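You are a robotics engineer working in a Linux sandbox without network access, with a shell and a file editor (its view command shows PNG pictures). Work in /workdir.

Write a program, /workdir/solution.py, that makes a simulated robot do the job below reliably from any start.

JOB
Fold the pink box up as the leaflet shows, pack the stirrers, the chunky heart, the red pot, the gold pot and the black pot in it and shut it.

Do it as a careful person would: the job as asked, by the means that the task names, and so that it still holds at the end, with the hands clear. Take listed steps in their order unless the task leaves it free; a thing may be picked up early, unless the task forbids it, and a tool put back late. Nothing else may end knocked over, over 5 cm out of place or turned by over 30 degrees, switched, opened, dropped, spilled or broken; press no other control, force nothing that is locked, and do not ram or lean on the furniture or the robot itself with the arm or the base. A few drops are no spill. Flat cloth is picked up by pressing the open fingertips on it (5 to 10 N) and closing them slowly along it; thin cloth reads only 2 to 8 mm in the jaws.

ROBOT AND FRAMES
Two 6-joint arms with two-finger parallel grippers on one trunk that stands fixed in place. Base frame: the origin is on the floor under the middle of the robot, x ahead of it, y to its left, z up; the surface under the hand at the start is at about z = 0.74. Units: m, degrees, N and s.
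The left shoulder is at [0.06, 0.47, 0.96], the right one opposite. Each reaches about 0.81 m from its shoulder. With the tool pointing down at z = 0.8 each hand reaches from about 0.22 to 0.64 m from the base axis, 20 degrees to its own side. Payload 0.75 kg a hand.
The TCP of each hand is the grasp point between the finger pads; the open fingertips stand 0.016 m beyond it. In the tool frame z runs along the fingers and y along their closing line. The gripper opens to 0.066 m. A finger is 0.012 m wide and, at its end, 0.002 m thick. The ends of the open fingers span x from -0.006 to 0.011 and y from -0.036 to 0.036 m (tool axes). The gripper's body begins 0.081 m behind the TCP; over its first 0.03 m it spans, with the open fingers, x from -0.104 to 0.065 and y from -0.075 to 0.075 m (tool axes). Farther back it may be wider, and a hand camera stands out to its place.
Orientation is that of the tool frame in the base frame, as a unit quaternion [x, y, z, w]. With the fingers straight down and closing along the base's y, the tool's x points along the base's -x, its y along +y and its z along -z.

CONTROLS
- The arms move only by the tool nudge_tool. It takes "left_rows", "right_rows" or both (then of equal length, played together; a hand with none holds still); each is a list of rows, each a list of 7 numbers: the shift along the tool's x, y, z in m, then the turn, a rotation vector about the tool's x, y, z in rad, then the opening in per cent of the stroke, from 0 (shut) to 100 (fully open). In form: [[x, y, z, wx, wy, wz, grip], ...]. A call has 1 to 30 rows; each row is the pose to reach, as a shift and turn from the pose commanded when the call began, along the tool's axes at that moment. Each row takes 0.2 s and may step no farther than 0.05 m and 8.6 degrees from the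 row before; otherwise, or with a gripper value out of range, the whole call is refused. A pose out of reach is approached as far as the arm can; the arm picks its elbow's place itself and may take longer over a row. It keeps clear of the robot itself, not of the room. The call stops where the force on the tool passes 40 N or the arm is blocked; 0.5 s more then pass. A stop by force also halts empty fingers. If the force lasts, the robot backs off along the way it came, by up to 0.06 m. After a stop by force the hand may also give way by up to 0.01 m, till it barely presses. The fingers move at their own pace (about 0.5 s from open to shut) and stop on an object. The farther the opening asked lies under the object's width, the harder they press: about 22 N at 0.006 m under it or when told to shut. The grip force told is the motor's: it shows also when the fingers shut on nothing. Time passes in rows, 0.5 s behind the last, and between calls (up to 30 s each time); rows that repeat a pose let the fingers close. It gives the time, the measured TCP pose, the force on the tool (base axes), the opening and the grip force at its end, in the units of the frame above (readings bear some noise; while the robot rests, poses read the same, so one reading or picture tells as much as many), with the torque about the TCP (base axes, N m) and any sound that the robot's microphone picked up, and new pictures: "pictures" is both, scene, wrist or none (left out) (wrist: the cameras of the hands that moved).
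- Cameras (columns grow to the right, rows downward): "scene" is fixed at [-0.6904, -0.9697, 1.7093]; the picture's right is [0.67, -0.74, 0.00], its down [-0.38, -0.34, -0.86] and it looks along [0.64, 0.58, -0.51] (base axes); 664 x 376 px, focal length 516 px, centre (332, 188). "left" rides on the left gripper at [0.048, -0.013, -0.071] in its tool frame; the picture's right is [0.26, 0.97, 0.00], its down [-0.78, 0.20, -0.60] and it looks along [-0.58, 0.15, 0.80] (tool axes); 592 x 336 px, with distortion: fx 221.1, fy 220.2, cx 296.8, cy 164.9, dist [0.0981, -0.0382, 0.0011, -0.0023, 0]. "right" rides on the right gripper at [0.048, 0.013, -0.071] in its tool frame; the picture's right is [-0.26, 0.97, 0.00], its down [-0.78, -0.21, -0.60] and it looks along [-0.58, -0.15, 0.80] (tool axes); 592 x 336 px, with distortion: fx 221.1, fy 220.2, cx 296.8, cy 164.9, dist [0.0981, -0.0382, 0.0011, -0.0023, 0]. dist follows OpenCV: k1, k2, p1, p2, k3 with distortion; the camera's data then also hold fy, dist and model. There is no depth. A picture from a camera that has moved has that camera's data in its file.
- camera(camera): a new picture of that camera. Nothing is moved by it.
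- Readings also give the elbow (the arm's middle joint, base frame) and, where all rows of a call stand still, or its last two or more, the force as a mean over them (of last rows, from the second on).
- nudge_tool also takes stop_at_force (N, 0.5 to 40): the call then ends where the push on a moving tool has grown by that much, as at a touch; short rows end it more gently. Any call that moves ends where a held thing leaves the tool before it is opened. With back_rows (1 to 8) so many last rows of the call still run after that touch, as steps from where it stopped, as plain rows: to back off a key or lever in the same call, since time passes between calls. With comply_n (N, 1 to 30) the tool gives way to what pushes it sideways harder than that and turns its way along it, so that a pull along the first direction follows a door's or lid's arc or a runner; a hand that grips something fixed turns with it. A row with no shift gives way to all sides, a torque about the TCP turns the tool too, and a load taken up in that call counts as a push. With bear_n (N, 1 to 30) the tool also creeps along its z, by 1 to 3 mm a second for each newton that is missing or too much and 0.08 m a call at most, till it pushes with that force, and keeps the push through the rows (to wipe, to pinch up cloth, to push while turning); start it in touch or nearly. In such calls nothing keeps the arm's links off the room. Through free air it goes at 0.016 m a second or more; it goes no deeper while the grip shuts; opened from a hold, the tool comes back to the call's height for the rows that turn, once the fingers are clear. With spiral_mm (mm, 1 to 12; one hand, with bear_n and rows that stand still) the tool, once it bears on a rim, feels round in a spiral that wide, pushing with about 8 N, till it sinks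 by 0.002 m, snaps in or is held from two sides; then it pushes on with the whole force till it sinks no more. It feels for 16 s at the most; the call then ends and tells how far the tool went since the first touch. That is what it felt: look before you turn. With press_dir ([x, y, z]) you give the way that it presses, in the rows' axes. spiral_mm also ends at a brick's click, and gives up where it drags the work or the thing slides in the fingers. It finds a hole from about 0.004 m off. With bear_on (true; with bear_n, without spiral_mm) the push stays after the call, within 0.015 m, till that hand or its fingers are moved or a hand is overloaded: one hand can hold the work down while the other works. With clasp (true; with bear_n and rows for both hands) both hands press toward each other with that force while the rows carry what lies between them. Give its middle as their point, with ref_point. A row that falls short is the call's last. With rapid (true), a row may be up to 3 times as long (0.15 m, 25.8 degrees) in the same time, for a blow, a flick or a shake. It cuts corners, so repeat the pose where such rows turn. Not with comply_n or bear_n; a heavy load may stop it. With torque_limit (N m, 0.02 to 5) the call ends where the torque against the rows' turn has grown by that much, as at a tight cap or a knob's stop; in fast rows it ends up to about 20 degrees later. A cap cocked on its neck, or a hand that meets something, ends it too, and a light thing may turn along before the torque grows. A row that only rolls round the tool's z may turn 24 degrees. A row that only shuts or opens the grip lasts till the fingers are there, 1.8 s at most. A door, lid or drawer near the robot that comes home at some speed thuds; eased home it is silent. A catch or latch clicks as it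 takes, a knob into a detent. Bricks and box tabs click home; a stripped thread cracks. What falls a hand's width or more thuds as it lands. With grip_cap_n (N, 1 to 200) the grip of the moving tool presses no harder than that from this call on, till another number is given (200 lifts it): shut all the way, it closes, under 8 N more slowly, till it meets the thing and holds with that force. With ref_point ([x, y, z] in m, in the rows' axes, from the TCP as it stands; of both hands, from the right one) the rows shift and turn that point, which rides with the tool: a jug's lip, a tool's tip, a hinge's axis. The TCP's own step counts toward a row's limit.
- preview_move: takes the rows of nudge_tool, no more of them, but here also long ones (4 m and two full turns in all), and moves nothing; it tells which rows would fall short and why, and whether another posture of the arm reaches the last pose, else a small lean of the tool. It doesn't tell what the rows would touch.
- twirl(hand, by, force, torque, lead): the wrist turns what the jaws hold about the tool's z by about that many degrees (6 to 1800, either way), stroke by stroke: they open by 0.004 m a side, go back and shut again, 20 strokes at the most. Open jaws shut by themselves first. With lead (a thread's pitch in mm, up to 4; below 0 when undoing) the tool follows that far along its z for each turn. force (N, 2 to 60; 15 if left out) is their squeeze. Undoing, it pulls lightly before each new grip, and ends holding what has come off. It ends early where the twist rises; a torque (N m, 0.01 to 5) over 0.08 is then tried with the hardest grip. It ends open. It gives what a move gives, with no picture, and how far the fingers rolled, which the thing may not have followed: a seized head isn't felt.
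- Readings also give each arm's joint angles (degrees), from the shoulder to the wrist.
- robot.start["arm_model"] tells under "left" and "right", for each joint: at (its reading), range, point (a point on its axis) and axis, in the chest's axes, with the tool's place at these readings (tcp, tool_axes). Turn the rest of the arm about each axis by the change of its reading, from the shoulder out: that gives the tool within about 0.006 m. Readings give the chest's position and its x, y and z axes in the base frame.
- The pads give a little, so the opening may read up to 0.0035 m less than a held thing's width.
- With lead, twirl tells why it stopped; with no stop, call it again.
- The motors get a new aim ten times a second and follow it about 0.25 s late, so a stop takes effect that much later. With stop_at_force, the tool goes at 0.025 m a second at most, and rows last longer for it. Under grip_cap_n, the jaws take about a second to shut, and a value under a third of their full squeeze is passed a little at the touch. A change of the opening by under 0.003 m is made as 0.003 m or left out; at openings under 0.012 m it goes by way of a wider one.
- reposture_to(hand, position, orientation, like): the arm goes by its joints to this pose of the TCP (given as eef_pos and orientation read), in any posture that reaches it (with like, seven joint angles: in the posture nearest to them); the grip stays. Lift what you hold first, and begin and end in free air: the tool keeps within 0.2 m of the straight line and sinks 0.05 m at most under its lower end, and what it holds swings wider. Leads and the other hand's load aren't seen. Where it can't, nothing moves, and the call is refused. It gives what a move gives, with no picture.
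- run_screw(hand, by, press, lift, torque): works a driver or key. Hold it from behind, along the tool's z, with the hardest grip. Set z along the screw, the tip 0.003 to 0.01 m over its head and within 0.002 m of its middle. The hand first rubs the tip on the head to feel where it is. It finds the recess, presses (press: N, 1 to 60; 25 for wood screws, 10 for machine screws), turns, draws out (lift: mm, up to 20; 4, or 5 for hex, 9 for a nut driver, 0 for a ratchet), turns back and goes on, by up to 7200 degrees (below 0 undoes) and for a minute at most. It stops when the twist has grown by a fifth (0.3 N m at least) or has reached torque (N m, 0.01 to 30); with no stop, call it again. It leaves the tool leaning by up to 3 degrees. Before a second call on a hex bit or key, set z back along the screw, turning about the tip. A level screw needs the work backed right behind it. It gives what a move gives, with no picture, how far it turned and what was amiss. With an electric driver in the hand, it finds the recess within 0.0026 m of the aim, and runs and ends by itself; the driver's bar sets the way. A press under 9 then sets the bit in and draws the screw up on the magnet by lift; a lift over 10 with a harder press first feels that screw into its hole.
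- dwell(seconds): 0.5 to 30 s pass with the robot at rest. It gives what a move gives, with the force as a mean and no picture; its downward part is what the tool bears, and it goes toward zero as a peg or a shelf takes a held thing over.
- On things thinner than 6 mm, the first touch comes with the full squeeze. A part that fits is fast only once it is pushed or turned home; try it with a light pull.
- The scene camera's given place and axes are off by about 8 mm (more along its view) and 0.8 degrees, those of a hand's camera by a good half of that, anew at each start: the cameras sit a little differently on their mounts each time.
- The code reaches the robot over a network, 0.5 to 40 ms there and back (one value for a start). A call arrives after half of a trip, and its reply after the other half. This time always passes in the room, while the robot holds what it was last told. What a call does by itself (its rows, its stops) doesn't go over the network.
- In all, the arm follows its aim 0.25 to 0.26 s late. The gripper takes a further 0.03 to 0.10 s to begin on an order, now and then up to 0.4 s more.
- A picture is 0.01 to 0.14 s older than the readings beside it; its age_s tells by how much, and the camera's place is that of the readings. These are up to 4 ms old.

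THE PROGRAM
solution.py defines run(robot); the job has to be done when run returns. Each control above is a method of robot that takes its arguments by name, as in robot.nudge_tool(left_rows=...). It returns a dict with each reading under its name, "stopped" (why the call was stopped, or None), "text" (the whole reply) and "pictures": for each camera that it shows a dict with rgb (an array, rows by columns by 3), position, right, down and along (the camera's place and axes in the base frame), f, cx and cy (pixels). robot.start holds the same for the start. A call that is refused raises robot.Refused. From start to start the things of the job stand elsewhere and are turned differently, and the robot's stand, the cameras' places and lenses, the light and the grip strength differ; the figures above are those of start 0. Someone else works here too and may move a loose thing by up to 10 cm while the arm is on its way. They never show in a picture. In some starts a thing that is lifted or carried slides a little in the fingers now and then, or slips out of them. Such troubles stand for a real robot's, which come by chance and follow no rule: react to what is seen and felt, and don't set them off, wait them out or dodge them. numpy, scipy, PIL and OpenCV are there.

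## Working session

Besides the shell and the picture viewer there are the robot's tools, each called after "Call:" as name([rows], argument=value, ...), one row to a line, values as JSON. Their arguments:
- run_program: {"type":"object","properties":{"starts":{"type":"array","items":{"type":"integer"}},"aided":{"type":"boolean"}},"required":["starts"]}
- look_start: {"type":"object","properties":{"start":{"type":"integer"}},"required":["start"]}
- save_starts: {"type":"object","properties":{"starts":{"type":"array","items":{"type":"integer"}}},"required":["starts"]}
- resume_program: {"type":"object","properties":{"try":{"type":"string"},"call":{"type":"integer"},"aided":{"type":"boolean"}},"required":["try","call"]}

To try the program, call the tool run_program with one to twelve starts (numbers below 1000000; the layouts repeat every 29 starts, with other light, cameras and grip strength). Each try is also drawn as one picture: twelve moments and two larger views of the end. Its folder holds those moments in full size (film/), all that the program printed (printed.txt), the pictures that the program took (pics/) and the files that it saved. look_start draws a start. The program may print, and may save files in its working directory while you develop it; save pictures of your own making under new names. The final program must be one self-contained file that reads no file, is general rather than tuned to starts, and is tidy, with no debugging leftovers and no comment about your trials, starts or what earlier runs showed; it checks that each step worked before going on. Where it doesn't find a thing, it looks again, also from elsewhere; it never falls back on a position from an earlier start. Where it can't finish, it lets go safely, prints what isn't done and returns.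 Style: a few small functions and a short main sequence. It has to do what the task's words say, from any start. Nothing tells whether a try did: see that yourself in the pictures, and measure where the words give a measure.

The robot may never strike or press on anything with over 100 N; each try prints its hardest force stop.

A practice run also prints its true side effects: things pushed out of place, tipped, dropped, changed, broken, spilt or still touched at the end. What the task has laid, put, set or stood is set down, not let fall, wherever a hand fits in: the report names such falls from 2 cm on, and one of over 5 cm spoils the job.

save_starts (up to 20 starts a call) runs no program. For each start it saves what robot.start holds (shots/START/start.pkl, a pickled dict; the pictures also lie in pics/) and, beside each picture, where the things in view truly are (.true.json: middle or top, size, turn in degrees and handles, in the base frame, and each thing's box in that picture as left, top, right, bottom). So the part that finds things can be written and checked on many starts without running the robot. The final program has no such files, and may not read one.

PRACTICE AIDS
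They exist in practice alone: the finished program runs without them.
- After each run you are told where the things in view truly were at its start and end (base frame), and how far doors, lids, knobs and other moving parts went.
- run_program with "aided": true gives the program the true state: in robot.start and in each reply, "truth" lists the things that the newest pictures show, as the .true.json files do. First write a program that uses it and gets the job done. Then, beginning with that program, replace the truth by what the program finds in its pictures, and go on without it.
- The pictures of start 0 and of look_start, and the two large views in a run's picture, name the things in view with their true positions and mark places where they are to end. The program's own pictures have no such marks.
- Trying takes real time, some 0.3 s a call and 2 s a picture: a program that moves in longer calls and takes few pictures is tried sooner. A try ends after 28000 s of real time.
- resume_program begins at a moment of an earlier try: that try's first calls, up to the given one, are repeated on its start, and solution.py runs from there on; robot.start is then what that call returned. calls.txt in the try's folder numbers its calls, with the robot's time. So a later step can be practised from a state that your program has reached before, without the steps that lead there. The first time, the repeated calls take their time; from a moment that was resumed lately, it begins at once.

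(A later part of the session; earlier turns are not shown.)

```bash
cd /workdir; cat v2/calib.py v2/box.py v2/fold.py
```

```text
# ---------------------------------------------------------------- calibrating both arms on the flat blank
FINGER_LINES = np.array([[(-0.8, 32.9, 16), (8.9, 32.9, 15.9)], [(-14.6, 36.5, -24), (-0.8, 32.9, 16)], [(8.9, 35.1, 16), (17.2, 51.5, -24)]]) / 1000
FINGER_POINTS, FINGER_ALONG = along_lines([*FINGER_LINES, *(FINGER_LINES * [1, -1, 1])], 0.0018)
ARM_SPREAD = np.r_[np.radians([1, 1, 1, 3, 3, 3, 1, 0.7, 0.5, 0.4, 0.4, 0.4]), [0.004] * 3]
PARK = {"left": pose(down(-45), [0.3, 0.27, 0.98]), "right": pose(down(45), [0.3, -0.3, 1.0])}
# hand, spot on the blank, the hand's yaw, pitch and roll, and the camera's distance
SIGHTS = [("right", (0, 0.0), 0, -8, 0, 0.32), ("right", (0, 0.2), -25, -12, 0, 0.25), ("right", (0.02, 0.14), 90, 10, 0, 0.25),
          ("right", (0.02, -0.02), 120, 15, 15, 0.22), ("right", (0, -0.08), 70, 0, -15, 0.2),
          ("left", (0, -0.1), -75, 0, 0, 0.3), ("left", (0, -0.1), -20, 0, -15, 0.25), ("left", (0, -0.13), -80, 0, 0, 0.18),
          ("left", (0, 0.0), -80, 30, 0, 0.27), ("left", (0.02, -0.12), -135, 5, 15, 0.24), ("right", (0.06, 0.1), 40, 25, 0, 0.2)]

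class Fingers:
    """The edges of the dark open fingers in a hand's picture, which tell how its camera sits."""

    def __init__(self, view):
        self.view, self.offset = view, np.zeros(6)
        outward = FINGER_POINTS - (FINGER[:4].mean(0) + [0, 0.038, -0.03]) * np.where(FINGER_POINTS[:, 1:2] > 0, 1, [1, -1, 1])
        for reach in (26, 16, 8, 4, 3):
            xy, normal, steps = cross_lines(view, view.arm.mount @ twist(self.offset), FINGER_POINTS, FINGER_ALONG, outward, reach)
            value = sample(view.value, xy)
            rise = ndimage.gaussian_filter1d(value, 2, axis=1, order=1)
            found, ok = peaks(rise, rise * (rise > 4) * (np.roll(value, 7, 1) < 75) * (np.abs(steps) <= reach), xy)
            self.pts, self.found, self.normal = FINGER_POINTS[ok], found[ok], normal[ok]
            self.offset = solve(self.misfit, ARM_SPREAD[9:], reach / 10, self.offset)
        self.count = np.sum(np.abs(self.misfit(self.offset)) < 0.5)

    def misfit(self, offset):
        return ((self.view.pixels(self.view.arm.mount @ twist(offset), self.pts) - self.found) * self.normal).sum(1)

def adjust(rig, place, matches, fingers):
    """Fits both arms' errors and the blank's place to all matched pictures; gives the place and the worst picture's misfit."""
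    def misfits(x):
        errors = {rig.left: x[:15], rig.right: x[15:30]}
        return ([m.misfit(inv(slid(place, x[30:])) @ m.view.camera(errors[m.view.arm]), {}) for m in matches]
                + [2 * f.misfit(errors[arm][9:]) for arm, f in fingers.items()])
    x = np.r_[rig.left.error, rig.right.error, np.zeros(3)]
    for scale in (5, 0.7):
        x = solve(lambda x: np.concatenate(misfits(x)), np.r_[ARM_SPREAD, ARM_SPREAD, 0.1, 0.1, 0.3], scale, x)
    for arm, error in zip(rig.arms, (x[:15], x[15:30])):
        arm.error = error
        arm.aim = fk(arm.hand, true_joints(arm.hand, arm.aim_q, error))
    return slid(place, x[30:]), max(np.median(np.abs(r)) for r in misfits(x)[:len(matches)])

def viewpoint(arm, target, yaw, pitch, roll, distance):
    """The pose from which the hand's camera sees a point just before its fingertips."""
    R = down(yaw, pitch, roll)
    return within_reach(arm, pose(R, target - R @ (unit([-0.36, 0, 0.93]) * distance + arm.mount[:3, 3])))

def find_blank(views):
    return max((search(view, flat(0.38, -0.08, np.pi), {}, 0.24) for view in views), key=lambda found: found[1])[0]

def sight_blank(rig, place, fingers):
    """Looks at the blank from many sides; gives its place if all pictures agree."""
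    matches, worst = [], np.inf
    for hand, spot, *how in SIGHTS:
        arm, other = (rig.left, rig.right) if hand == "left" else (rig.right, rig.left)
        T = viewpoint(arm, apply(place, [*spot, 0]), *how)
        if not arm.reaches(T):
            continue
        rig.park(other)
        rig.swing(arm, T, gap=STROKE)
        view = rig.look(arm)
        fingers[arm] = max(fingers[arm], Fingers(view), key=lambda seen: seen.count)
        fit = Fit(view, place, {}, slack=3)
        if fit.share < 0.6:
            fit = Fit(view, search(view, place, {}, 0.1)[0], {}, reaches=(24, 14, 8, 4, 2.5), slack=5)
        if fit.share > 0.6:
            matches.append(fit.match)
            place, worst = adjust(rig, place, matches, fingers)
        log("sight", hand, fingers[arm].count, round(fit.share, 2), round(worst, 2))
    enough = all(sum(m.view.arm is arm for m in matches) >= 3 for arm in rig.arms)
    return place if enough and worst < 0.7 else None

def calibrate(rig):
    pictures = rig.robot.start["pictures"]
    fingers = {arm: Fingers(View(pictures[arm.hand], arm)) for arm in rig.arms}
    for arm in rig.arms:
        arm.error[9:] = fingers[arm].offset
    views = [View(pictures["scene"]), View(pictures["right"], rig.right)]
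    for _ in range(3):
        place = sight_blank(rig, find_blank(views), fingers)
        if place is not None:
            return place
        for arm in rig.arms:
            arm.error[:9] = 0
            rig.park(arm)
        views = [rig.look("scene"), rig.look(rig.right)]
    raise Trouble("the blank is not found")

# ---------------------------------------------------------------- keeping track of the box
class Box:
    """What is known of the box: its place on the table and the angles of its creases."""

    def __init__(self, rig, place):
        self.rig, self.place, self.angles = rig, place, {}

    def fit(self, view, place, guesses):
        return max((Fit(view, place, {**self.angles, **guess}, guess) for guess in guesses or [{}]), key=lambda fit: fit.score)

    def look(self, arm, hand, *guesses):
        """Finds the box from a pose of the hand in its frame, with guesses for the creases that may have moved.

        Gives the box's frame for this arm. Where the box is not where it was, it is sought, also from higher up."""
        for height in (0, 0, 0.1, 0, 0.18, 0):
            self.rig.swing(arm, within_reach(arm, raised(self.place @ hand, height)), gap=STROKE)
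            view = self.rig.look(arm)
            fit = self.fit(view, self.place, guesses)
            if fit.share < 0.65:
                fit = max(fit, self.fit(view, search(view, self.place, self.angles, 0.16)[0], guesses), key=lambda fit: fit.score)
            moved = apart(fit.place, self.place)[0]
            note(self, view, fit, guesses)
            if fit.share > 0.58:
                self.place, self.angles = fit.place, fit.angles
                if moved < 0.025 and not height:
                    return fit.frame
        raise Trouble("the box is not found")

def above(x, y, height, closing=X, lean=0):
    """A pose from which a hand looks at the box."""
    return hand_at(np.eye(4), [x, y, height], slant(Y, lean), closing)

def either(name, angles):
    return [{name: angle} for angle in angles]

# ---------------------------------------------------------------- creasing flaps
# where the right hand stands astride a crease, and from where it looks at the flap
STANCES = {"right side": ((0.0965, 0.0), above(0.04, 0.15, 0.12)), "left side": ((-0.0965, 0.04), above(-0.04, 0.15, 0.12)),
           "right lid wing": ((0.0924, 0.22), above(0.05, 0.29, 0.12)), "left lid wing": ((-0.0924, 0.24), above(-0.03, 0.29, 0.12)),
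           "lid flap": ((0, 0.3005), above(0.08, 0.28, 0.12)), "wall top": ((0, -0.1444), above(0.09, -0.08, 0.14, -Y))}
TRAY_VIEW = above(0.05, 0.1, 0.15)
FRONT_VIEW = above(0.08, -0.14, 0.15, -Y, 25)

class Straddle:
    """The right hand astride a flap: one finger stands on the panel beside the crease, the other beyond the flap's edge."""

    def __init__(self, rig, frame, name):
        outward = PANELS[name].outward
        self.rig, self.arm, self.floor = rig, rig.right, CARD
        self.frame = frame @ pose(rz(np.arctan2(-outward[1], -outward[0])), [*STANCES[name][0], 0])
        self.side = np.sign(outward @ (Y - X))
        self.width = 0.0494 if name == "wall top" else PANELS[name].width

    def at(self, inside, lean, gap, height=0.0):
        tip = [inside, 0, self.floor + height + 0.002 * np.sin(np.radians(max(lean, 0)))]
        return hand_at(self.frame, tip, slant(X, -lean), self.side * X, self.side * gap / 2)

    def seat(self, rest, press, inside):
        """Stands the inner finger on the panel and closes the outer one on the flap's edge."""
        rig, arm, lean = self.rig, self.arm, -2.5 if rest < 4 else -1.0
        self.reach = self.width * np.cos(np.radians(rest))
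        self.inside = min(inside, max(STROKE - self.reach - 0.008, (STROKE - self.reach) * 0.55))
        wide = min(STROKE, self.reach + self.inside + 0.01)
        rig.swing(arm, self.at(self.inside, lean, wide, 0.075), gap=wide)
        rig.go(arm, self.at(self.inside, lean, wide, 0.012))
        rig.go(arm, self.at(self.inside, lean, wide), speed=0.006, push=-5 * Z)
        self.floor = tip_of(arm, self.frame, self.side * wide / 2)[2]
        rig.go(arm, *[self.at(self.inside, lean, wide)] * 2, push=-press * Z)
        gaps = np.linspace(wide, self.reach + self.inside - 0.002, 4)[1:]
        rig.go(arm, *[self.at(self.inside, lean, gap) for gap in gaps], gap=gaps, grip_cap_n=10)
        tru(rig, f"   seat floor {self.floor * 1e3:.1f} gap {arm.gap * 1e3:.1f}/{(self.reach + self.inside) * 1e3:.1f} {arm.squeeze}", True)

    def stroke(self, rest, top):
        """Rolls the hand about the standing finger, so that the other one lifts the flap's edge by friction."""
        rig, arm = self.rig, self.arm
        self.seat(rest, 25, 0.009)
        rig.go(arm, arm.aim, gap=self.reach - 0.006)
        for lean in np.arange(12, top + 1, 8):
            ease = 0.8 if np.linalg.norm(arm.force) > 31 else 1
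            rig.go(arm, self.at(self.inside + 0.002, lean, arm.gap), gap=arm.gap - 0.008, speed=0.006, push=arm.push * ease, grip_cap_n=11 - 0.13 * lean)
            if arm.squeeze < 1:
                break
        if arm.squeeze > 0.5:
            rig.call("dwell", seconds=7)
        tru(rig, f"   stroke {lean} {arm.squeeze}", True)
        self.leave(lean, min(STROKE, arm.gap + 0.018))

    def opening(self, angle, lean):
        """The gap at which the outer finger holds the flap at an angle, by its face or by its tip."""
        t, l = np.radians([angle, lean])
        rise = CARD / 2 + 0.002 * np.sin(l)
        face = self.width * np.cos(t - l) + CARD / 2 * np.sin(t - l) + self.inside * np.cos(l) - rise * np.sin(l)
        return max(face, (CARD / 2 + self.inside * np.sin(t) + rise * np.cos(t)) / np.sin(t - l) if angle > 90 else 0)

    def turn_over(self, rest, top):
        """Closes on a flap that is well up and rolls it over, then holds it till the crease has set."""
        rig, arm = self.rig, self.arm
        self.seat(rest, 20, 0.04)
        top = min(top, 70 + 2600 * self.inside)
        angles = np.r_[np.linspace(rest, min(90, top - 10), 4)[1:], np.linspace(min(90, top - 10), top, 7)[1:]]
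        leans = np.interp(angles, [min(70, rest), 130], [-1, 40])
        gaps = np.array([self.opening(*state) for state in zip(angles, leans)])
        rig.go(arm, *[self.at(self.inside, *state) for state in zip(leans, gaps)], gap=gaps - 0.0015, speed=0.005, grip_cap_n=14)
        rig.call("dwell", seconds=9)
        tru(rig, f"   over {top:.0f} {arm.squeeze}", True)
        self.leave(leans[-1], min(STROKE, self.opening(0.55 * top, 10) + 0.008))

    def leave(self, lean, gap):
        rig, arm = self.rig, self.arm
        rig.go(arm, *[self.at(self.inside, lean, arm.gap)] * 2, gap=arm.gap, push=-8 * Z)
        rig.go(arm, self.at(self.inside, 0.3 * lean, gap, 0.002), gap=[gap], speed=0.008, push=0 * Z)
        rig.go(arm, self.at(self.inside, 0, gap, 0.08))

def crease(rig, box, name, goal, top):
    """Works a crease until its flap rests at the goal angle."""
    for _ in range(10):
        frame = box.look(rig.right, STANCES[name][1], *either(name, range(0, min(top, 110), 15)))
        rest = box.angles[name]
        if rest >= goal:
            return
        hand = Straddle(rig, frame, name)
        hand.turn_over(rest, top) if rest > 32 else hand.stroke(max(rest, 0), min(top, 44))
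    raise Trouble(f"the {name} does not stay folded")

def carry(rig, box, x, y, s):
    """Slides the box, squared up, to a place by one of its side walls."""
    arm, goal = rig.right, flat(x, y, np.pi)
    grip = hand_at(np.eye(4), [s * 0.0965, 0.03, 0.026], -Z, X)
    for _ in range(4):
        frame = box.look(arm, STANCES[f"{SIDE[s]} side"][1])
        distance, turn = apart(box.place, goal)
        if distance < 0.008 and turn < 0.06:
            return frame
        rig.swing(arm, raised(frame @ grip, 0.07), gap=0.054)
        rig.go(arm, frame @ grip)
        rig.go(arm, arm.aim, gap=0.0, grip_cap_n=200)
        rig.go(arm, *[blend(frame, goal @ inv(box.place) @ frame, t) @ grip for t in (0.2, 0.4, 0.6, 0.8, 1, 1)], speed=0.015)
        box.place = flat(*planar(arm.aim @ inv(grip)))
        rig.go(arm, arm.aim, gap=0.045)
        rig.go(arm, raised(arm.aim, 0.07))
    raise Trouble("the box does not slide to its place")

def pin(rig, arm, frame, spot, toward, lean, force):
    """Holds the box down with the fingertips."""
    def at(height):
        return hand_at(frame, [*spot, height], slant(toward, lean), -Y)
    rig.swing(arm, at(0.1), gap=0)
    rig.go(arm, at(0.015))
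    rig.go(arm, at(CARD), speed=0.006, push=-5 * Z)
    rig.go(arm, *[at(tip_of(arm, frame)[2])] * 2, push=-force * Z)

def unpin(rig, arm):
    rig.go(arm, raised(arm.aim, 0.003), push=0 * Z)
    rig.go(arm, raised(arm.aim, 0.1))

# ---------------------------------------------------------------- the tray
def raise_sides(rig, box):
    """Creases both side walls, the one first at which the hand stays clear of the robot's stand."""
    first = 1 if Straddle(rig, box.place, "right side").at(0.009, 0, STROKE)[0, 3] > 0.254 else -1
    crease(rig, box, f"{SIDE[first]} side", 70, 127)
    carry(rig, box, 0.345 if first > 0 else 0.382, -0.2, first)
    crease(rig, box, f"{SIDE[-first]} side", 70, 127)
    carry(rig, box, 0.36, -0.2, -first)

def swing_ear(rig, frame, s, t, wall, rest, top=148):
    """Pinches an ear from above and swings it about its crease."""
    arm = rig.right
    def at(angle, side, wall=88.0, height=0.028):
        crease_frame = frame @ pose(rz(s * t * np.radians(angle)), [s * (0.0965 + 0.04 * np.cos(np.radians(wall))), t * 0.0832, 0])
        return hand_at(crease_frame, [0, t * 0.034, height], -Z, side * X)
    side = min((1, -1), key=lambda side: abs(arm.motors(at((rest + top) / 2, side))[5]))
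    rig.swing(arm, at(rest, side, wall, 0.09), gap=0.034)
    rig.go(arm, at(rest, side, wall))
    rig.go(arm, at(rest, side), gap=0, grip_cap_n=200)
    rig.go(arm, *[at(a, side) for a in np.linspace(rest, top, 13)], speed=0.012)
    rig.call("dwell", seconds=8)
    rig.go(arm, *[at(a, side) for a in np.linspace(top, 0.6 * top, 5)[1:]])
    rig.go(arm, at(0.6 * top, side, wall), gap=0.02)
    rig.go(arm, raised(arm.aim, 0.07))

def fold_ears(rig, box):
    for s in (-1, 1):
        wall = f"{SIDE[s]} side"
        frame = box.look(rig.right, TRAY_VIEW)
        pin(rig, rig.left, frame, (-s * 0.075, -0.183), Y, 35, 12)
        for t in (-s, s):
            name = f"{SIDE[s]} {END[t]} ear"
            for _ in range(3):
                swing_ear(rig, frame, s, t, box.angles[wall], box.angles.get(name, 0))
                box.angles[name] = 86
                frame = box.look(rig.right, TRAY_VIEW, *either(name, (0, 30, 60, 86)))
                if box.angles[name] > 76:
                    break
            else:
                raise Trouble(f"the {name} does not stay folded")
        unpin(rig, rig.left)
    rig.park(rig.left)

def lift_front(rig, frame):
    """The left hand slips a finger under the inner wall's lifted edge and pushes the front wall upright."""
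    def at(y, z):
        return hand_at(frame, [0, y, z], slant(Y, 40), -Y, STROKE / 2)
    rig.go(rig.left, at(-0.215, 0.1), at(-0.215, 0.012), gap=STROKE)
    rig.go(rig.left, at(-0.208, 0.002), at(-0.188, 0.002), speed=0.004)
    tru(rig, f"   under {tip_of(rig.left, frame, STROKE / 2)}", True)
    rig.go(rig.left, *[at(*p) for p in ((-0.178, 0.012), (-0.164, 0.025), (-0.14, 0.035), (-0.115, 0.038), (-0.1, 0.04), (-0.082, 0.04))], speed=0.003)
    rig.call("dwell", seconds=8)
    tru(rig, "   front held", True)
    rig.go(rig.left, at(-0.12, 0.04), at(-0.19, 0.06), at(-0.2, 0.13))

def raise_front(rig, box):
    for _ in range(3):
        crease(rig, box, "wall top", 9, 36)
        pin(rig, rig.right, box.place, (0, 0.03), -Y, 25, 22)
        lift_front(rig, box.look(rig.left, FRONT_VIEW))
        unpin(rig, rig.right)
        rig.park(rig.left)
        box.look(rig.right, STANCES["wall top"][1], *either("front wall", (0, 20, 40, 55)))
        if box.angles["front wall"] > 35:
            return
    raise Trouble("the front wall does not stay up")

def hold_near_wall(rig, frame):
    """The right hand sets the near side wall almost upright, as a stop for the front wall, and presses the box down by it."""
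    grip = hand_at(frame @ pose(ry(np.radians(3)), [0.0965, 0, 0]), [0, 0.04, 0.022], slant(-Y, 8), -X)
    rig.swing(rig.right, raised(grip, 0.08), gap=0.054)
    rig.go(rig.right, grip)
    rig.go(rig.right, grip, gap=0, grip_cap_n=200)
    rig.press(rig.right, -15 * Z)

def astride_front(frame, inward, height, lean, gap):
    """The left hand with its leading fingertip so many mm inside the front crease and above the table."""
    return hand_at(frame, [-0.03, inward / 1000 - 0.0865, height / 1000], slant(Y, lean), -Y, -gap / 2000)

def roll_over(rig, frame, hooked):
    """The left hand's leading finger lays the inner wall over and down while the other one backs the front wall.

    It ends pinching both walls, and tells whether they lie together."""
    arm = rig.left
    def through(*steps, push=0, speed=0.003):
        rig.go(arm, *[astride_front(frame, *step) for step in steps], gap=[step[3] / 1000 for step in steps], speed=speed, push=-push * Z)
        tru(rig, f"   roll {steps[-1][:2]} {(tip_of(arm, frame, -arm.gap / 2)[1:] * 1e3 + [86.5, 0]).round()} {arm.gap} {arm.squeeze} {arm.force}", True)
        return tip_of(arm, frame, -arm.gap / 2)[2]
    if hooked:
        rig.swing(arm, astride_front(frame, -15, 140, 38, 66), gap=STROKE)
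        through((-15, 78, 38, 66), (30, 76, 38, 66), (44, 72, 34, 58), speed=0.006)
    else:
        rig.swing(arm, astride_front(frame, -92, 140, 25, 60), gap=0.06)
        through((-92, 76, 25, 60), (-70, 76, 25, 60), (-45, 84, 25, 60), (-14, 94, 25, 60), speed=0.02)
        through((5, 94, 25, 60), (22, 88, 25, 60), (33, 76, 25, 60))
    through((35, 62, 25, 54), (34, 50, 25, 45), push=10)
    for push in (10, 16, 22):
        if through((33, 34, 22, 40), (33, 33, 22, 40), push=push) < 0.038:
            break
    through((31, 22, 14, 35), (26, 15, 8, 29), (15, 13, 0, 18), push=4)
    rig.go(arm, *[astride_front(frame, 8, 13, 0, 9)] * 3, gap=0, grip_cap_n=200, push=0 * Z)
    rig.call("dwell", seconds=4)
    tru(rig, f"   pinched {arm.gap} {tip_of(arm, frame)}", True)
    return arm.gap < 0.011

def press_tabs(rig, frame):
    """The right hand presses on the pinched double wall, and the left one eases its pinch, till both tabs click."""
    left, right = rig.arms
    def top(height):
        return hand_at(frame, [0.075, -0.082, height], slant(-Y, 15) + slant(-X, 22) + Z, X)
    rig.swing(right, top(0.1), gap=0)
    for most in (30, 33, 36):
        rig.go(left, left.aim, left.aim, gap=0, grip_cap_n=10)
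        rig.go(right, top(0.062), push=0 * Z)
        rig.go(right, top(0.056), speed=0.004)
        for force in (12, 22, most):
            rig.go(right, *[top(0.055)] * 4, push=-force * Z)
            tru(rig, f"   press {force} {tip_of(right, frame)} {right.force}", True)
        for gap in (0.009, 0.011):
            rig.go(left, *[left.aim] * 6, gap=gap)
            tru(rig, f"   loose {left.gap} {left.squeeze}", True)
        if rig.clicks >= 2:
            rig.go(left, *[left.aim] * 8, gap=0.02)
            tru(rig, f"   free {right.force}", True)
            break
    unpin(rig, right)

def roll_inner(rig, box):
    closed = {"front wall": 90, "wall top": 92, "inner wall": 87, "left side": 90, "right side": 90}
    sprung = [{"front wall": 53, "wall top": top, "inner wall": inner, "left side": 77, "right side": 77} for top, inner in ((15, 0), (40, 12), (45, 35), (40, 65))]
    for _ in range(3):
        frame = carry(rig, box, 0.376, -0.075, 1)
        hold_near_wall(rig, frame)
        hooked = box.angles["wall top"] + box.angles.get("inner wall", 0) > 45
        pinched = roll_over(rig, box.look(rig.left, FRONT_VIEW, {"right side": 87}), hooked)
        rig.go(rig.right, rig.right.aim, gap=0.04, push=0 * Z)
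        rig.go(rig.right, raised(rig.right.aim, 0.1))
        if pinched:
            press_tabs(rig, frame)
        rig.go(rig.left, rig.left.aim, gap=0.05)
        rig.park(rig.left)
        box.look(rig.right, STANCES["wall top"][1], closed, *sprung)
        if rig.clicks >= 2 and box.angles["front wall"] > 82:
            return box.angles.update(closed)
    raise Trouble("the inner wall's tabs do not click home")

# ---------------------------------------------------------------- the lid
def crease_lid(rig, box):
    """Creases the lid's wings and flap while the lid still lies on the table."""
    crease(rig, box, "left lid wing", 87, 152)
    carry(rig, box, 0.386, -0.08, 1)
    crease(rig, box, "right lid wing", 87, 152)
    crease(rig, box, "lid flap", 50, 103)
    carry(rig, box, 0.372, -0.07, 1)

def on_lid(back, lid, along, out=0.0, flap=None):
    """The point (Y, z) on the lid or its flap, `out` beyond its middle plane, for the given angles of the creases."""
    lengths = np.array([0.0512, along] if flap is None else [0.0512, 0.1628, along])
    a = np.radians(np.cumsum([back, lid, flap][:len(lengths)]))
    return np.array([0.0865, CARD / 2]) + [lengths @ np.cos(a), lengths @ np.sin(a)] + out * np.array([np.sin(a[-1]), -np.cos(a[-1])])

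def raise_back(rig, box):
    """The right hand lifts the lid by its near wing till the back wall is upright, while the left one holds the box down."""
    arm = rig.right
    frame = box.look(arm, STANCES["right lid wing"][1])
    def at(back, height=0.018):
        x = 0.0924 + height * np.cos(np.radians(box.angles["right lid wing"]))
        return hand_at(frame, [x, *on_lid(back, 0, 0.044, -height)], slant(Y, -5 + 0.58 * back), X)
    rig.swing(arm, at(0, 0.1), gap=0.036)
    pin(rig, rig.left, frame, (-0.025, -0.015), unit([-0.4, 1, 0]), 27, 22)
    rig.go(arm, at(0))
    rig.go(arm, at(0), at(0), gap=0, grip_cap_n=14)
    rig.go(arm, *[at(back) for back in np.linspace(0, 90, 13)[1:]], speed=0.006)
    rig.call("dwell", seconds=8)
    tru(rig, "   back held", True)
    rig.go(arm, *[at(back) for back in np.linspace(90, 55, 5)[1:]], speed=0.01)
    rig.go(arm, arm.aim, gap=0.03)
    rig.go(arm, at(55, 0.08), raised(at(55, 0.1), 0.04))
    unpin(rig, rig.left)
    box.angles["back wall"] = 36
    box.look(rig.left, FRONT_VIEW, *either("back wall", (0, 20, 36, 50)))
```

```bash
cd /workdir; cat v2/things.py v2/pack.py v2/shut.py
```

```text
# ---------------------------------------------------------------- the things to pack
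def arc(x, y, radius, start, end):
    return [(x + radius * np.cos(a), y + radius * np.sin(a)) for a in np.radians(np.arange(start, end + 1, 15))]

class Thing:
    """A thing's outline and the heights between which it shows its colour (mm), how it is gripped and where it goes in the box."""

    def __init__(self, name, colour, outline, band, period, grips, width, spot, lean, facing):
        self.name, self.colour, self.period = name, colour, period
        self.spot, self.lean, self.facing = np.array(spot) / 1000, lean, facing
        self.outline, self.band, self.width = np.array(outline) / 1000, np.array(band) / 1000, width / 1000
        self.grips = [(np.array([x, y]) / 1000, np.radians(way)) for x, y, way in grips]
        rim = np.vstack([np.linspace(a, b, int(np.linalg.norm(b - a) / 0.005) + 1, endpoint=False) for a, b in zip(self.outline, np.roll(self.outline, -1, 0))])
        self.cloud = np.vstack([np.c_[rim * k, np.full(len(rim), self.band[1] * z)] for k, z in ((1, 0.6), (1, 1), (0.5, 1))])

    def stencil(self, yaw, cell):
        """Weights that give 1 on a map of its footprint and 0 on an even one."""
        half = int((np.linalg.norm(self.outline, axis=1).max() + 0.007) / cell)
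        inside = np.zeros((2 * half + 1,) * 2, np.uint8)
        cv2.fillPoly(inside, [np.round((self.outline @ rz(yaw)[:2, :2].T / cell + half) * 16).astype(np.int32)], 1, shift=4)
        ring = ndimage.distance_transform_edt(inside == 0) * cell < 0.0061
        ring &= inside == 0
        return (inside / inside.sum() - ring / ring.sum()).astype(np.float32) / 2

def pot(colour, *packing):
    return Thing(f"{colour} pot", colour, arc(0, 0, 17.3, 0, 345), (20, 31), 0, [(0, 0, way) for way in range(0, 360, 15)], 35, *packing)

THINGS = [Thing("stirrers", "wood", mirrored([(56.5, -10), (56.5, 10)]), (0, 17), 180, [(0, 0, 0), (0, 0, 180)], 20, (52, -6), 23, 75),
          Thing("chunky heart", "wood", [(0, -24.7), *arc(11.2, 8.8, 15.8, -45, 120), *arc(-11.2, 8.8, 15.8, 45, 225)], (0, 18), 360,
                [(s * 5.6, 3.2, way - s * 45) for s in (1, -1) for way in (0, 180)], 47, (-48, 33), 34, 121),
          pot("red", (14, 50), 24, 120), pot("gold", (-42, -42), 13, 90), pot("black", (4, -3), 21, 130)]

def coloured(view, colour):
    """+1 where the picture has the colour, -1 where it has another and 0 where the fingers hide it."""
    r, g, b = np.moveaxis(cv2.GaussianBlur(view.pic["rgb"].astype(np.float32), (0, 0), 0.7), 2, 0)
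    value = np.maximum(r, np.maximum(g, b)) + 5
    warm, yellow = (r - g) / value, (g - b) / value
    mask = {"red": warm > 0.55, "gold": (yellow > 0.38) & (warm > 0.15),
            "black": (value < 0.55 * np.median(value[view.open > 0])) & (np.abs(warm) < 0.25),
            "wood": (yellow > 0.14) & (yellow < 0.45) & (warm > 0) & (warm < 0.33) | (warm < -0.35)}[colour]
    return view.open * (2 * mask.astype(np.float32) - 1)

def locate(view, thing, near, span):
    """The place within `span` of a guess at which the thing's footprint suits the picture best, and how well, up to 1."""
    evidence, camera = coloured(view, thing.colour), view.camera()
    for cell, span, turns in ((0.002, span, range(0, thing.period + 1, 10)), (0.0007, 0.005, range(-8, 9, 2) if thing.period else [0])):
        steps = cell * np.arange(-int((span + 0.066) / cell), int((span + 0.066) / cell) + 1)
        xs, ys = np.meshgrid(steps, steps)
        layers = [apply(near, np.stack([xs, ys, np.full_like(xs, z)], -1)) for z in thing.band]
        footprint = np.minimum(*[sample(evidence, view.pixels(camera, pts)) * view.shows(camera, pts) for pts in layers])
        tried = []
        for yaw in np.radians(turns):
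            scores = cv2.filter2D(footprint, -1, thing.stencil(yaw, cell), borderType=cv2.BORDER_CONSTANT) * (np.maximum(abs(xs), abs(ys)) <= span)
            tried.append((scores.max(), slid(near, [xs.flat[scores.argmax()], ys.flat[scores.argmax()], yaw])))
        score, near = max(tried, key=lambda entry: entry[0])
    return near, score

# ---------------------------------------------------------------- packing
CARRY = 0.07
LOOKOUTS = [(0.38, 0.17), (0.53, 0.2), (0.37, 0.33), (0.33, 0.04), (0.5, 0.06), (0.52, 0.38), (0.27, 0.2), (0.38, -0.08), (0.62, 0.25), (0.3, 0.45)]

def seek(rig, thing, places):
    """Looks for a thing where it was last and then all over the table, noting every thing that is seen."""
    arm, best = rig.left, (None, 0.4)
    for x, y in ([places.pop(thing)[:2, 3]] if thing in places else []) + LOOKOUTS:
        way = [x, y, TABLE] - shoulder(arm.hand)
        rig.swing(arm, viewpoint(arm, [x, y, TABLE], np.degrees(np.arctan2(way[1], way[0])), 8, 0, 0.3), gap=STROKE)
        view = rig.look(arm)
        seen = {other: locate(view, other, flat(x, y, 0), 0.18) for other in THINGS}
        places.update({other: place for other, (place, score) in seen.items() if score > 0.66})
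        noted(rig, view, thing, seen)
        if thing in places:
            return places[thing]
        best = max(best, seen[thing], key=lambda found: found[1])
    if best[0] is None:
        raise Trouble(f"the {thing.name} cannot be found")
    places[thing] = best[0]
    return best[0]

def hand_cloud(gap):
    """Points on the fingers' edges and under the camera, in the tool's frame."""
    finger = np.linspace(FINGER[:4], [(-0.023, 0, -0.05), (0.023, 0, -0.05), (0.023, 0.029, -0.05), (-0.023, 0.029, -0.05)], 15).reshape(-1, 3) + Y * gap / 2
    return np.vstack([finger, finger * [1, -1, 1], np.mgrid[0.035:0.066:0.01, -0.035:0.011:0.009, -0.072:-0.07].reshape(3, -1).T])

def grasp_at(spot, height, azimuth, lean):
    """The hand on an upright thing that stands on a spot, with the camera on the side of the wrist."""
    way = rz(azimuth)[:, 0]
    pointing = slant(way, lean)
    return hand_at(np.eye(4), np.array([*spot, height / 2]) + pointing * (0.3 * height - 0.001), pointing, np.cross(Z, way))

def at_ease(arm, T):
    return arm.reaches(T) and arm.motors(T)[2] > 0.52

def plan(arm, box, thing, places):
    """The grip in the thing's frame and the hand's pose in the box that best keep clear of the walls and the other things."""
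    others = [apply(place, other.cloud) for other, place in places.items() if other is not thing]
    obstacles = cKDTree(np.vstack([apply(box.place, surface(box.angles, 0.004)), *others]))
    def room(poses, cloud):
        return obstacles.query([apply(T, cloud) for T in poses], distance_upper_bound=0.01)[0].min(1).clip(0, 0.009)
    def comfort(T):
        q = arm.motors(T)
        return min(q[4], 0.6) - 0.1 * abs(q[3]) - 0.1 * abs(q[5])
    spots = thing.spot + 0.008 * np.mgrid[-14:15, -9:10].reshape(2, -1).T
    spots, options = spots[(np.abs(spots) < [0.075, 0.066]).all(1)], []
    for lean in range(10 + (thing.lean - 10) % 7, 42, 7):
        grips = [grasp_at(spot, thing.band[1], way, lean) for spot, way in thing.grips]
        grips = [grip for grip in grips if at_ease(arm, places[thing] @ grip) and arm.reaches(raised(places[thing] @ grip, CARRY))]
        if not grips:
            continue
        takes = [places[thing] @ grip for grip in grips]
        merits = room(takes, hand_cloud(thing.width + 0.022)) + 0.005 * np.array([comfort(T) for T in takes])
        grip = grips[merits.argmax()]
        cloud = np.vstack([hand_cloud(thing.width + 0.006), apply(inv(grip), thing.cloud)])
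        for turn in (0, -20, 20):
            puts = [raised(grasp_at(spot, thing.band[1], np.radians(thing.facing + turn), lean), CARD) for spot in spots]
            scores = room([box.place @ put for put in puts], cloud[apply(puts[0], cloud)[:, 2] > 0.012]) - 0.15 * np.linalg.norm(spots - thing.spot, axis=1)
            best = next((i for i in np.argsort(-scores) if at_ease(arm, box.place @ puts[i])), None)
            if best is not None:
                options.append((scores[best] + 0.5 * merits.max() - 1e-4 * abs(lean - thing.lean) - 5e-5 * abs(turn), grip, puts[best]))
    if not options:
        raise Trouble(f"the {thing.name} cannot be reached")
    return max(options, key=lambda option: option[0])[1:]

def pick(rig, thing, place, grip):
    """Takes a thing up after a close look; tells whether it is in the fingers."""
    arm = rig.left
    rig.swing(arm, within_reach(arm, place @ grip @ pose(p=-0.09 * Z)), gap=STROKE)
    view = rig.look(arm)
    now, score = locate(view, thing, place, 0.03)
    noted(rig, view, thing, {thing: (now, score)})
    take = now @ grip
    if score < 0.35 or apart(now, place)[0] > 0.018 or apart(now, place)[1] > 0.3 or not arm.reaches(take):
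        return False
    rig.go(arm, raised(take, 0.035), gap=thing.width + 0.022)
    rig.go(arm, take, speed=0.01)
    rig.go(arm, take, take, gap=0, grip_cap_n=200)
    tru(rig, f"   gripped {arm.gap}")
    if abs(arm.gap - thing.width) < 0.007:
        return rig.go(arm, raised(take, CARRY), speed=0.015)
    rig.go(arm, take, gap=STROKE)
    rig.go(arm, raised(take, CARRY))
    return False

def put_in(rig, thing, grip, put):
    """Carries what the left hand holds just over the walls and sets it down; gives up where it slips out."""
    arm, held = rig.left, apply(inv(grip), np.c_[thing.outline, np.zeros(len(thing.outline))])
    way = [raised(T, TABLE + CARRY - apply(T, held)[:, 2].min()) for T in arm.way_to(raised(put, CARRY))]
    if rig.go(arm, *way, speed=0.018) and rig.go(arm, raised(put, 0.015), speed=0.012):
        rig.go(arm, put, put, speed=0.005)
    tru(rig, f"   put {arm.gap} {arm.force}")
    rig.go(arm, arm.aim, gap=arm.gap + 0.008)
    rig.go(arm, within_reach(arm, raised(arm.aim, 0.09)), speed=0.015)

def holds(box, place):
    return bool((np.abs(apply(inv(box.place), place[:3, 3])[:2]) < [0.09, 0.078]).all())

def pack(rig, box):
    rig.park(rig.right)
    places = {}
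    for thing in THINGS:
        if thing not in places:
            seek(rig, thing, places)
    for thing in THINGS:
        for _ in range(8):
            frame = box.look(rig.left, FRONT_VIEW)
            place = seek(rig, thing, places)
            if holds(box, place):
                break
            grip, put = plan(rig.left, box, thing, places)
            if pick(rig, thing, place, grip):
                put_in(rig, thing, grip, frame @ put)
                places[thing] = flat(*planar(rig.left.aim @ inv(grip)))
        else:
            raise Trouble(f"the {thing.name} cannot be put in the box")
    rig.park(rig.left)

# ---------------------------------------------------------------- shutting the lid
# the back wall's and the lid's angle, how far up the lid the right hand pushes, and the hand's lean
LID_PATH = [(55, 0, 0.14, 58), (75, 3, 0.13, 52), (88, 12, 0.125, 50), (89, 20, 0.113, 48), (89, 30, 0.1, 47),
            (89, 45, 0.066, 40), (89, 52, 0.058, 37), (89, 62, 0.06, 35), (89, 67, 0.06, 33)]
LID_VIEW = hand_at(np.eye(4), [0.05, 0.27, 0.24], slant(-Y, 5), X)
FLAP_VIEW = above(0.11, -0.15, 0.1, -Y, 45)

def behind_lid(frame, back, lid, along, lean, out=0.002):
    """The open right hand with one finger on the lid and the other behind the back wall."""
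    return hand_at(frame, [0, *on_lid(back, lid, along, out)], slant(-Y, lean), -Y, STROKE / 2)

def before_box(frame, y, z):
    return hand_at(frame, [0, y - 0.002, z], slant(Y, 42), -Y)

def lower_lid(rig, box, frame):
    """The right hand brings the lid two thirds of the way down, while the left one keeps the box from sliding."""
    left, right = rig.arms
    front = box.look(left, FRONT_VIEW)
    rig.swing(left, before_box(front, -0.12, 0.1), gap=0)
    rig.go(left, before_box(front, -0.11, 0.042))
    rig.go(left, before_box(front, -0.092, 0.042), speed=0.005)
    back, lid = box.angles["back wall"], box.angles.get("lid", 0)
    path = [step for step in LID_PATH[:-1] if step[0] + step[1] > back + lid + 10] + LID_PATH[-1:]
    along, lean = path[0][2] + 0.01, path[0][3] + 2
    rig.swing(right, behind_lid(frame, back, lid, along + 0.05, lean, 0.025), gap=STROKE)
    rig.go(right, behind_lid(frame, back, lid, along, lean, 0.02))
    rig.go(right, behind_lid(frame, back, lid, along, lean), *[behind_lid(frame, *step) for step in path], speed=0.005)
    rig.go(left, before_box(front, -0.13, 0.06), before_box(front, -0.15, 0.12))
    box.angles.update({"back wall": 90, "lid": 61})

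def lid_states(*states):
    return [{"back wall": back, "lid": lid, "lid flap": flap} for back, lid, flap in states]

def tuck_flap(rig, box, frame, more):
    """The left hand pushes the flap in behind the front wall while the lid goes down; tells whether it is in."""
    left, right = rig.arms
    front = box.look(left, FLAP_VIEW, *lid_states(*[(90, lid, box.angles["lid flap"]) for lid in (52, 61, 70)]))
    start, rest = box.angles["back wall"] + box.angles["lid"] - 90, box.angles["lid flap"]
    def at(lid, flap, along, out=0.0012):
        return before_box(front, *on_lid(90, lid, along, out, flap))
    def press(lid, flap, force):
        return force * front[:3, :3] @ rx(np.radians(90 + lid + flap))[:, 2]
    rig.swing(left, at(start, rest, 0.032, 0.04), gap=0)
    rig.go(left, at(start, rest, 0.032, 0.013))
    rig.go(left, *[at(start + 1, flap, 0.032) for flap in np.linspace(rest, 85, 4)], speed=0.004, push=press(start, 85, 3))
    tru(rig, f"   flap pushed {tip_of(left, front)}")
    steps = [(start + 3, 103, 0.031, 32), (70, 112 + more, 0.03, 30), (75, 114 + more, 0.028, 28), (80, 111 + more, 0.024, 26)]
    rig.move({left: [at(*step[:3]) for step in steps], right: [behind_lid(frame, 89, lid + 4, 0.06, lean) for lid, _, _, lean in steps]},
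             speed=0.005, pushes={left: press(80, 100, 5)})
    tru(rig, f"   lid down {tip_of(left, front)}")
    rig.go(left, before_box(front, -0.1, 0.07), push=0 * Z, speed=0.01)
    rig.go(left, before_box(front, -0.14, 0.11))
    box.look(left, FLAP_VIEW, *lid_states((88, 83, 92), (90, 74, 89), (88, 82, 60), (88, 88, 88)))
    y, z = on_lid(box.angles["back wall"], box.angles["lid"], PANELS["lid flap"].width, 0, box.angles["lid flap"])
    log("flap tip", y, z)
    return y > -0.084 and z < 0.05

def press_lid(rig, box, frame):
    """The left hand presses the lid home and holds it till its creases have set."""
    rig.swing(rig.left, before_box(box.place, -0.06, 0.115), gap=0)
    rig.go(rig.left, before_box(box.place, -0.06, 0.054), speed=0.004, push=-5 * Z)
    rig.press(rig.left, -10 * Z)
    rig.call("dwell", seconds=9)
    tru(rig, f"   lid pressed {tip_of(rig.left, box.place)}")
    rig.go(rig.right, shifted(rig.right.aim, frame[:3, :3] @ [0, 0.006, 0.006]), raised(shifted(rig.right.aim, 0.02 * frame[:3, 1]), 0.16))
    unpin(rig, rig.left)

def shut(rig, box):
    for _ in range(3):
        frame = box.look(rig.right, LID_VIEW, {name: box.angles.get(name, 0) for name in ("back wall", "lid")})
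        lower_lid(rig, box, frame)
        for more in (0, 6, 12):
            if tuck_flap(rig, box, frame, more):
                break
            rig.go(rig.right, behind_lid(frame, *LID_PATH[-1]), speed=0.004)
            box.angles["lid flap"] = 60
        else:
            raise Trouble("the lid's flap does not go in")
        press_lid(rig, box, frame)
        rig.park(rig.right)
        box.look(rig.left, FLAP_VIEW, *lid_states((88, 94, 85), (88, 83, 92), (88, 70, 65), (88, 55, 60), (55, 55, 60)))
        if box.angles["back wall"] + box.angles["lid"] > 176:
            return rig.park(rig.left)
    raise Trouble("the lid does not stay shut")
```

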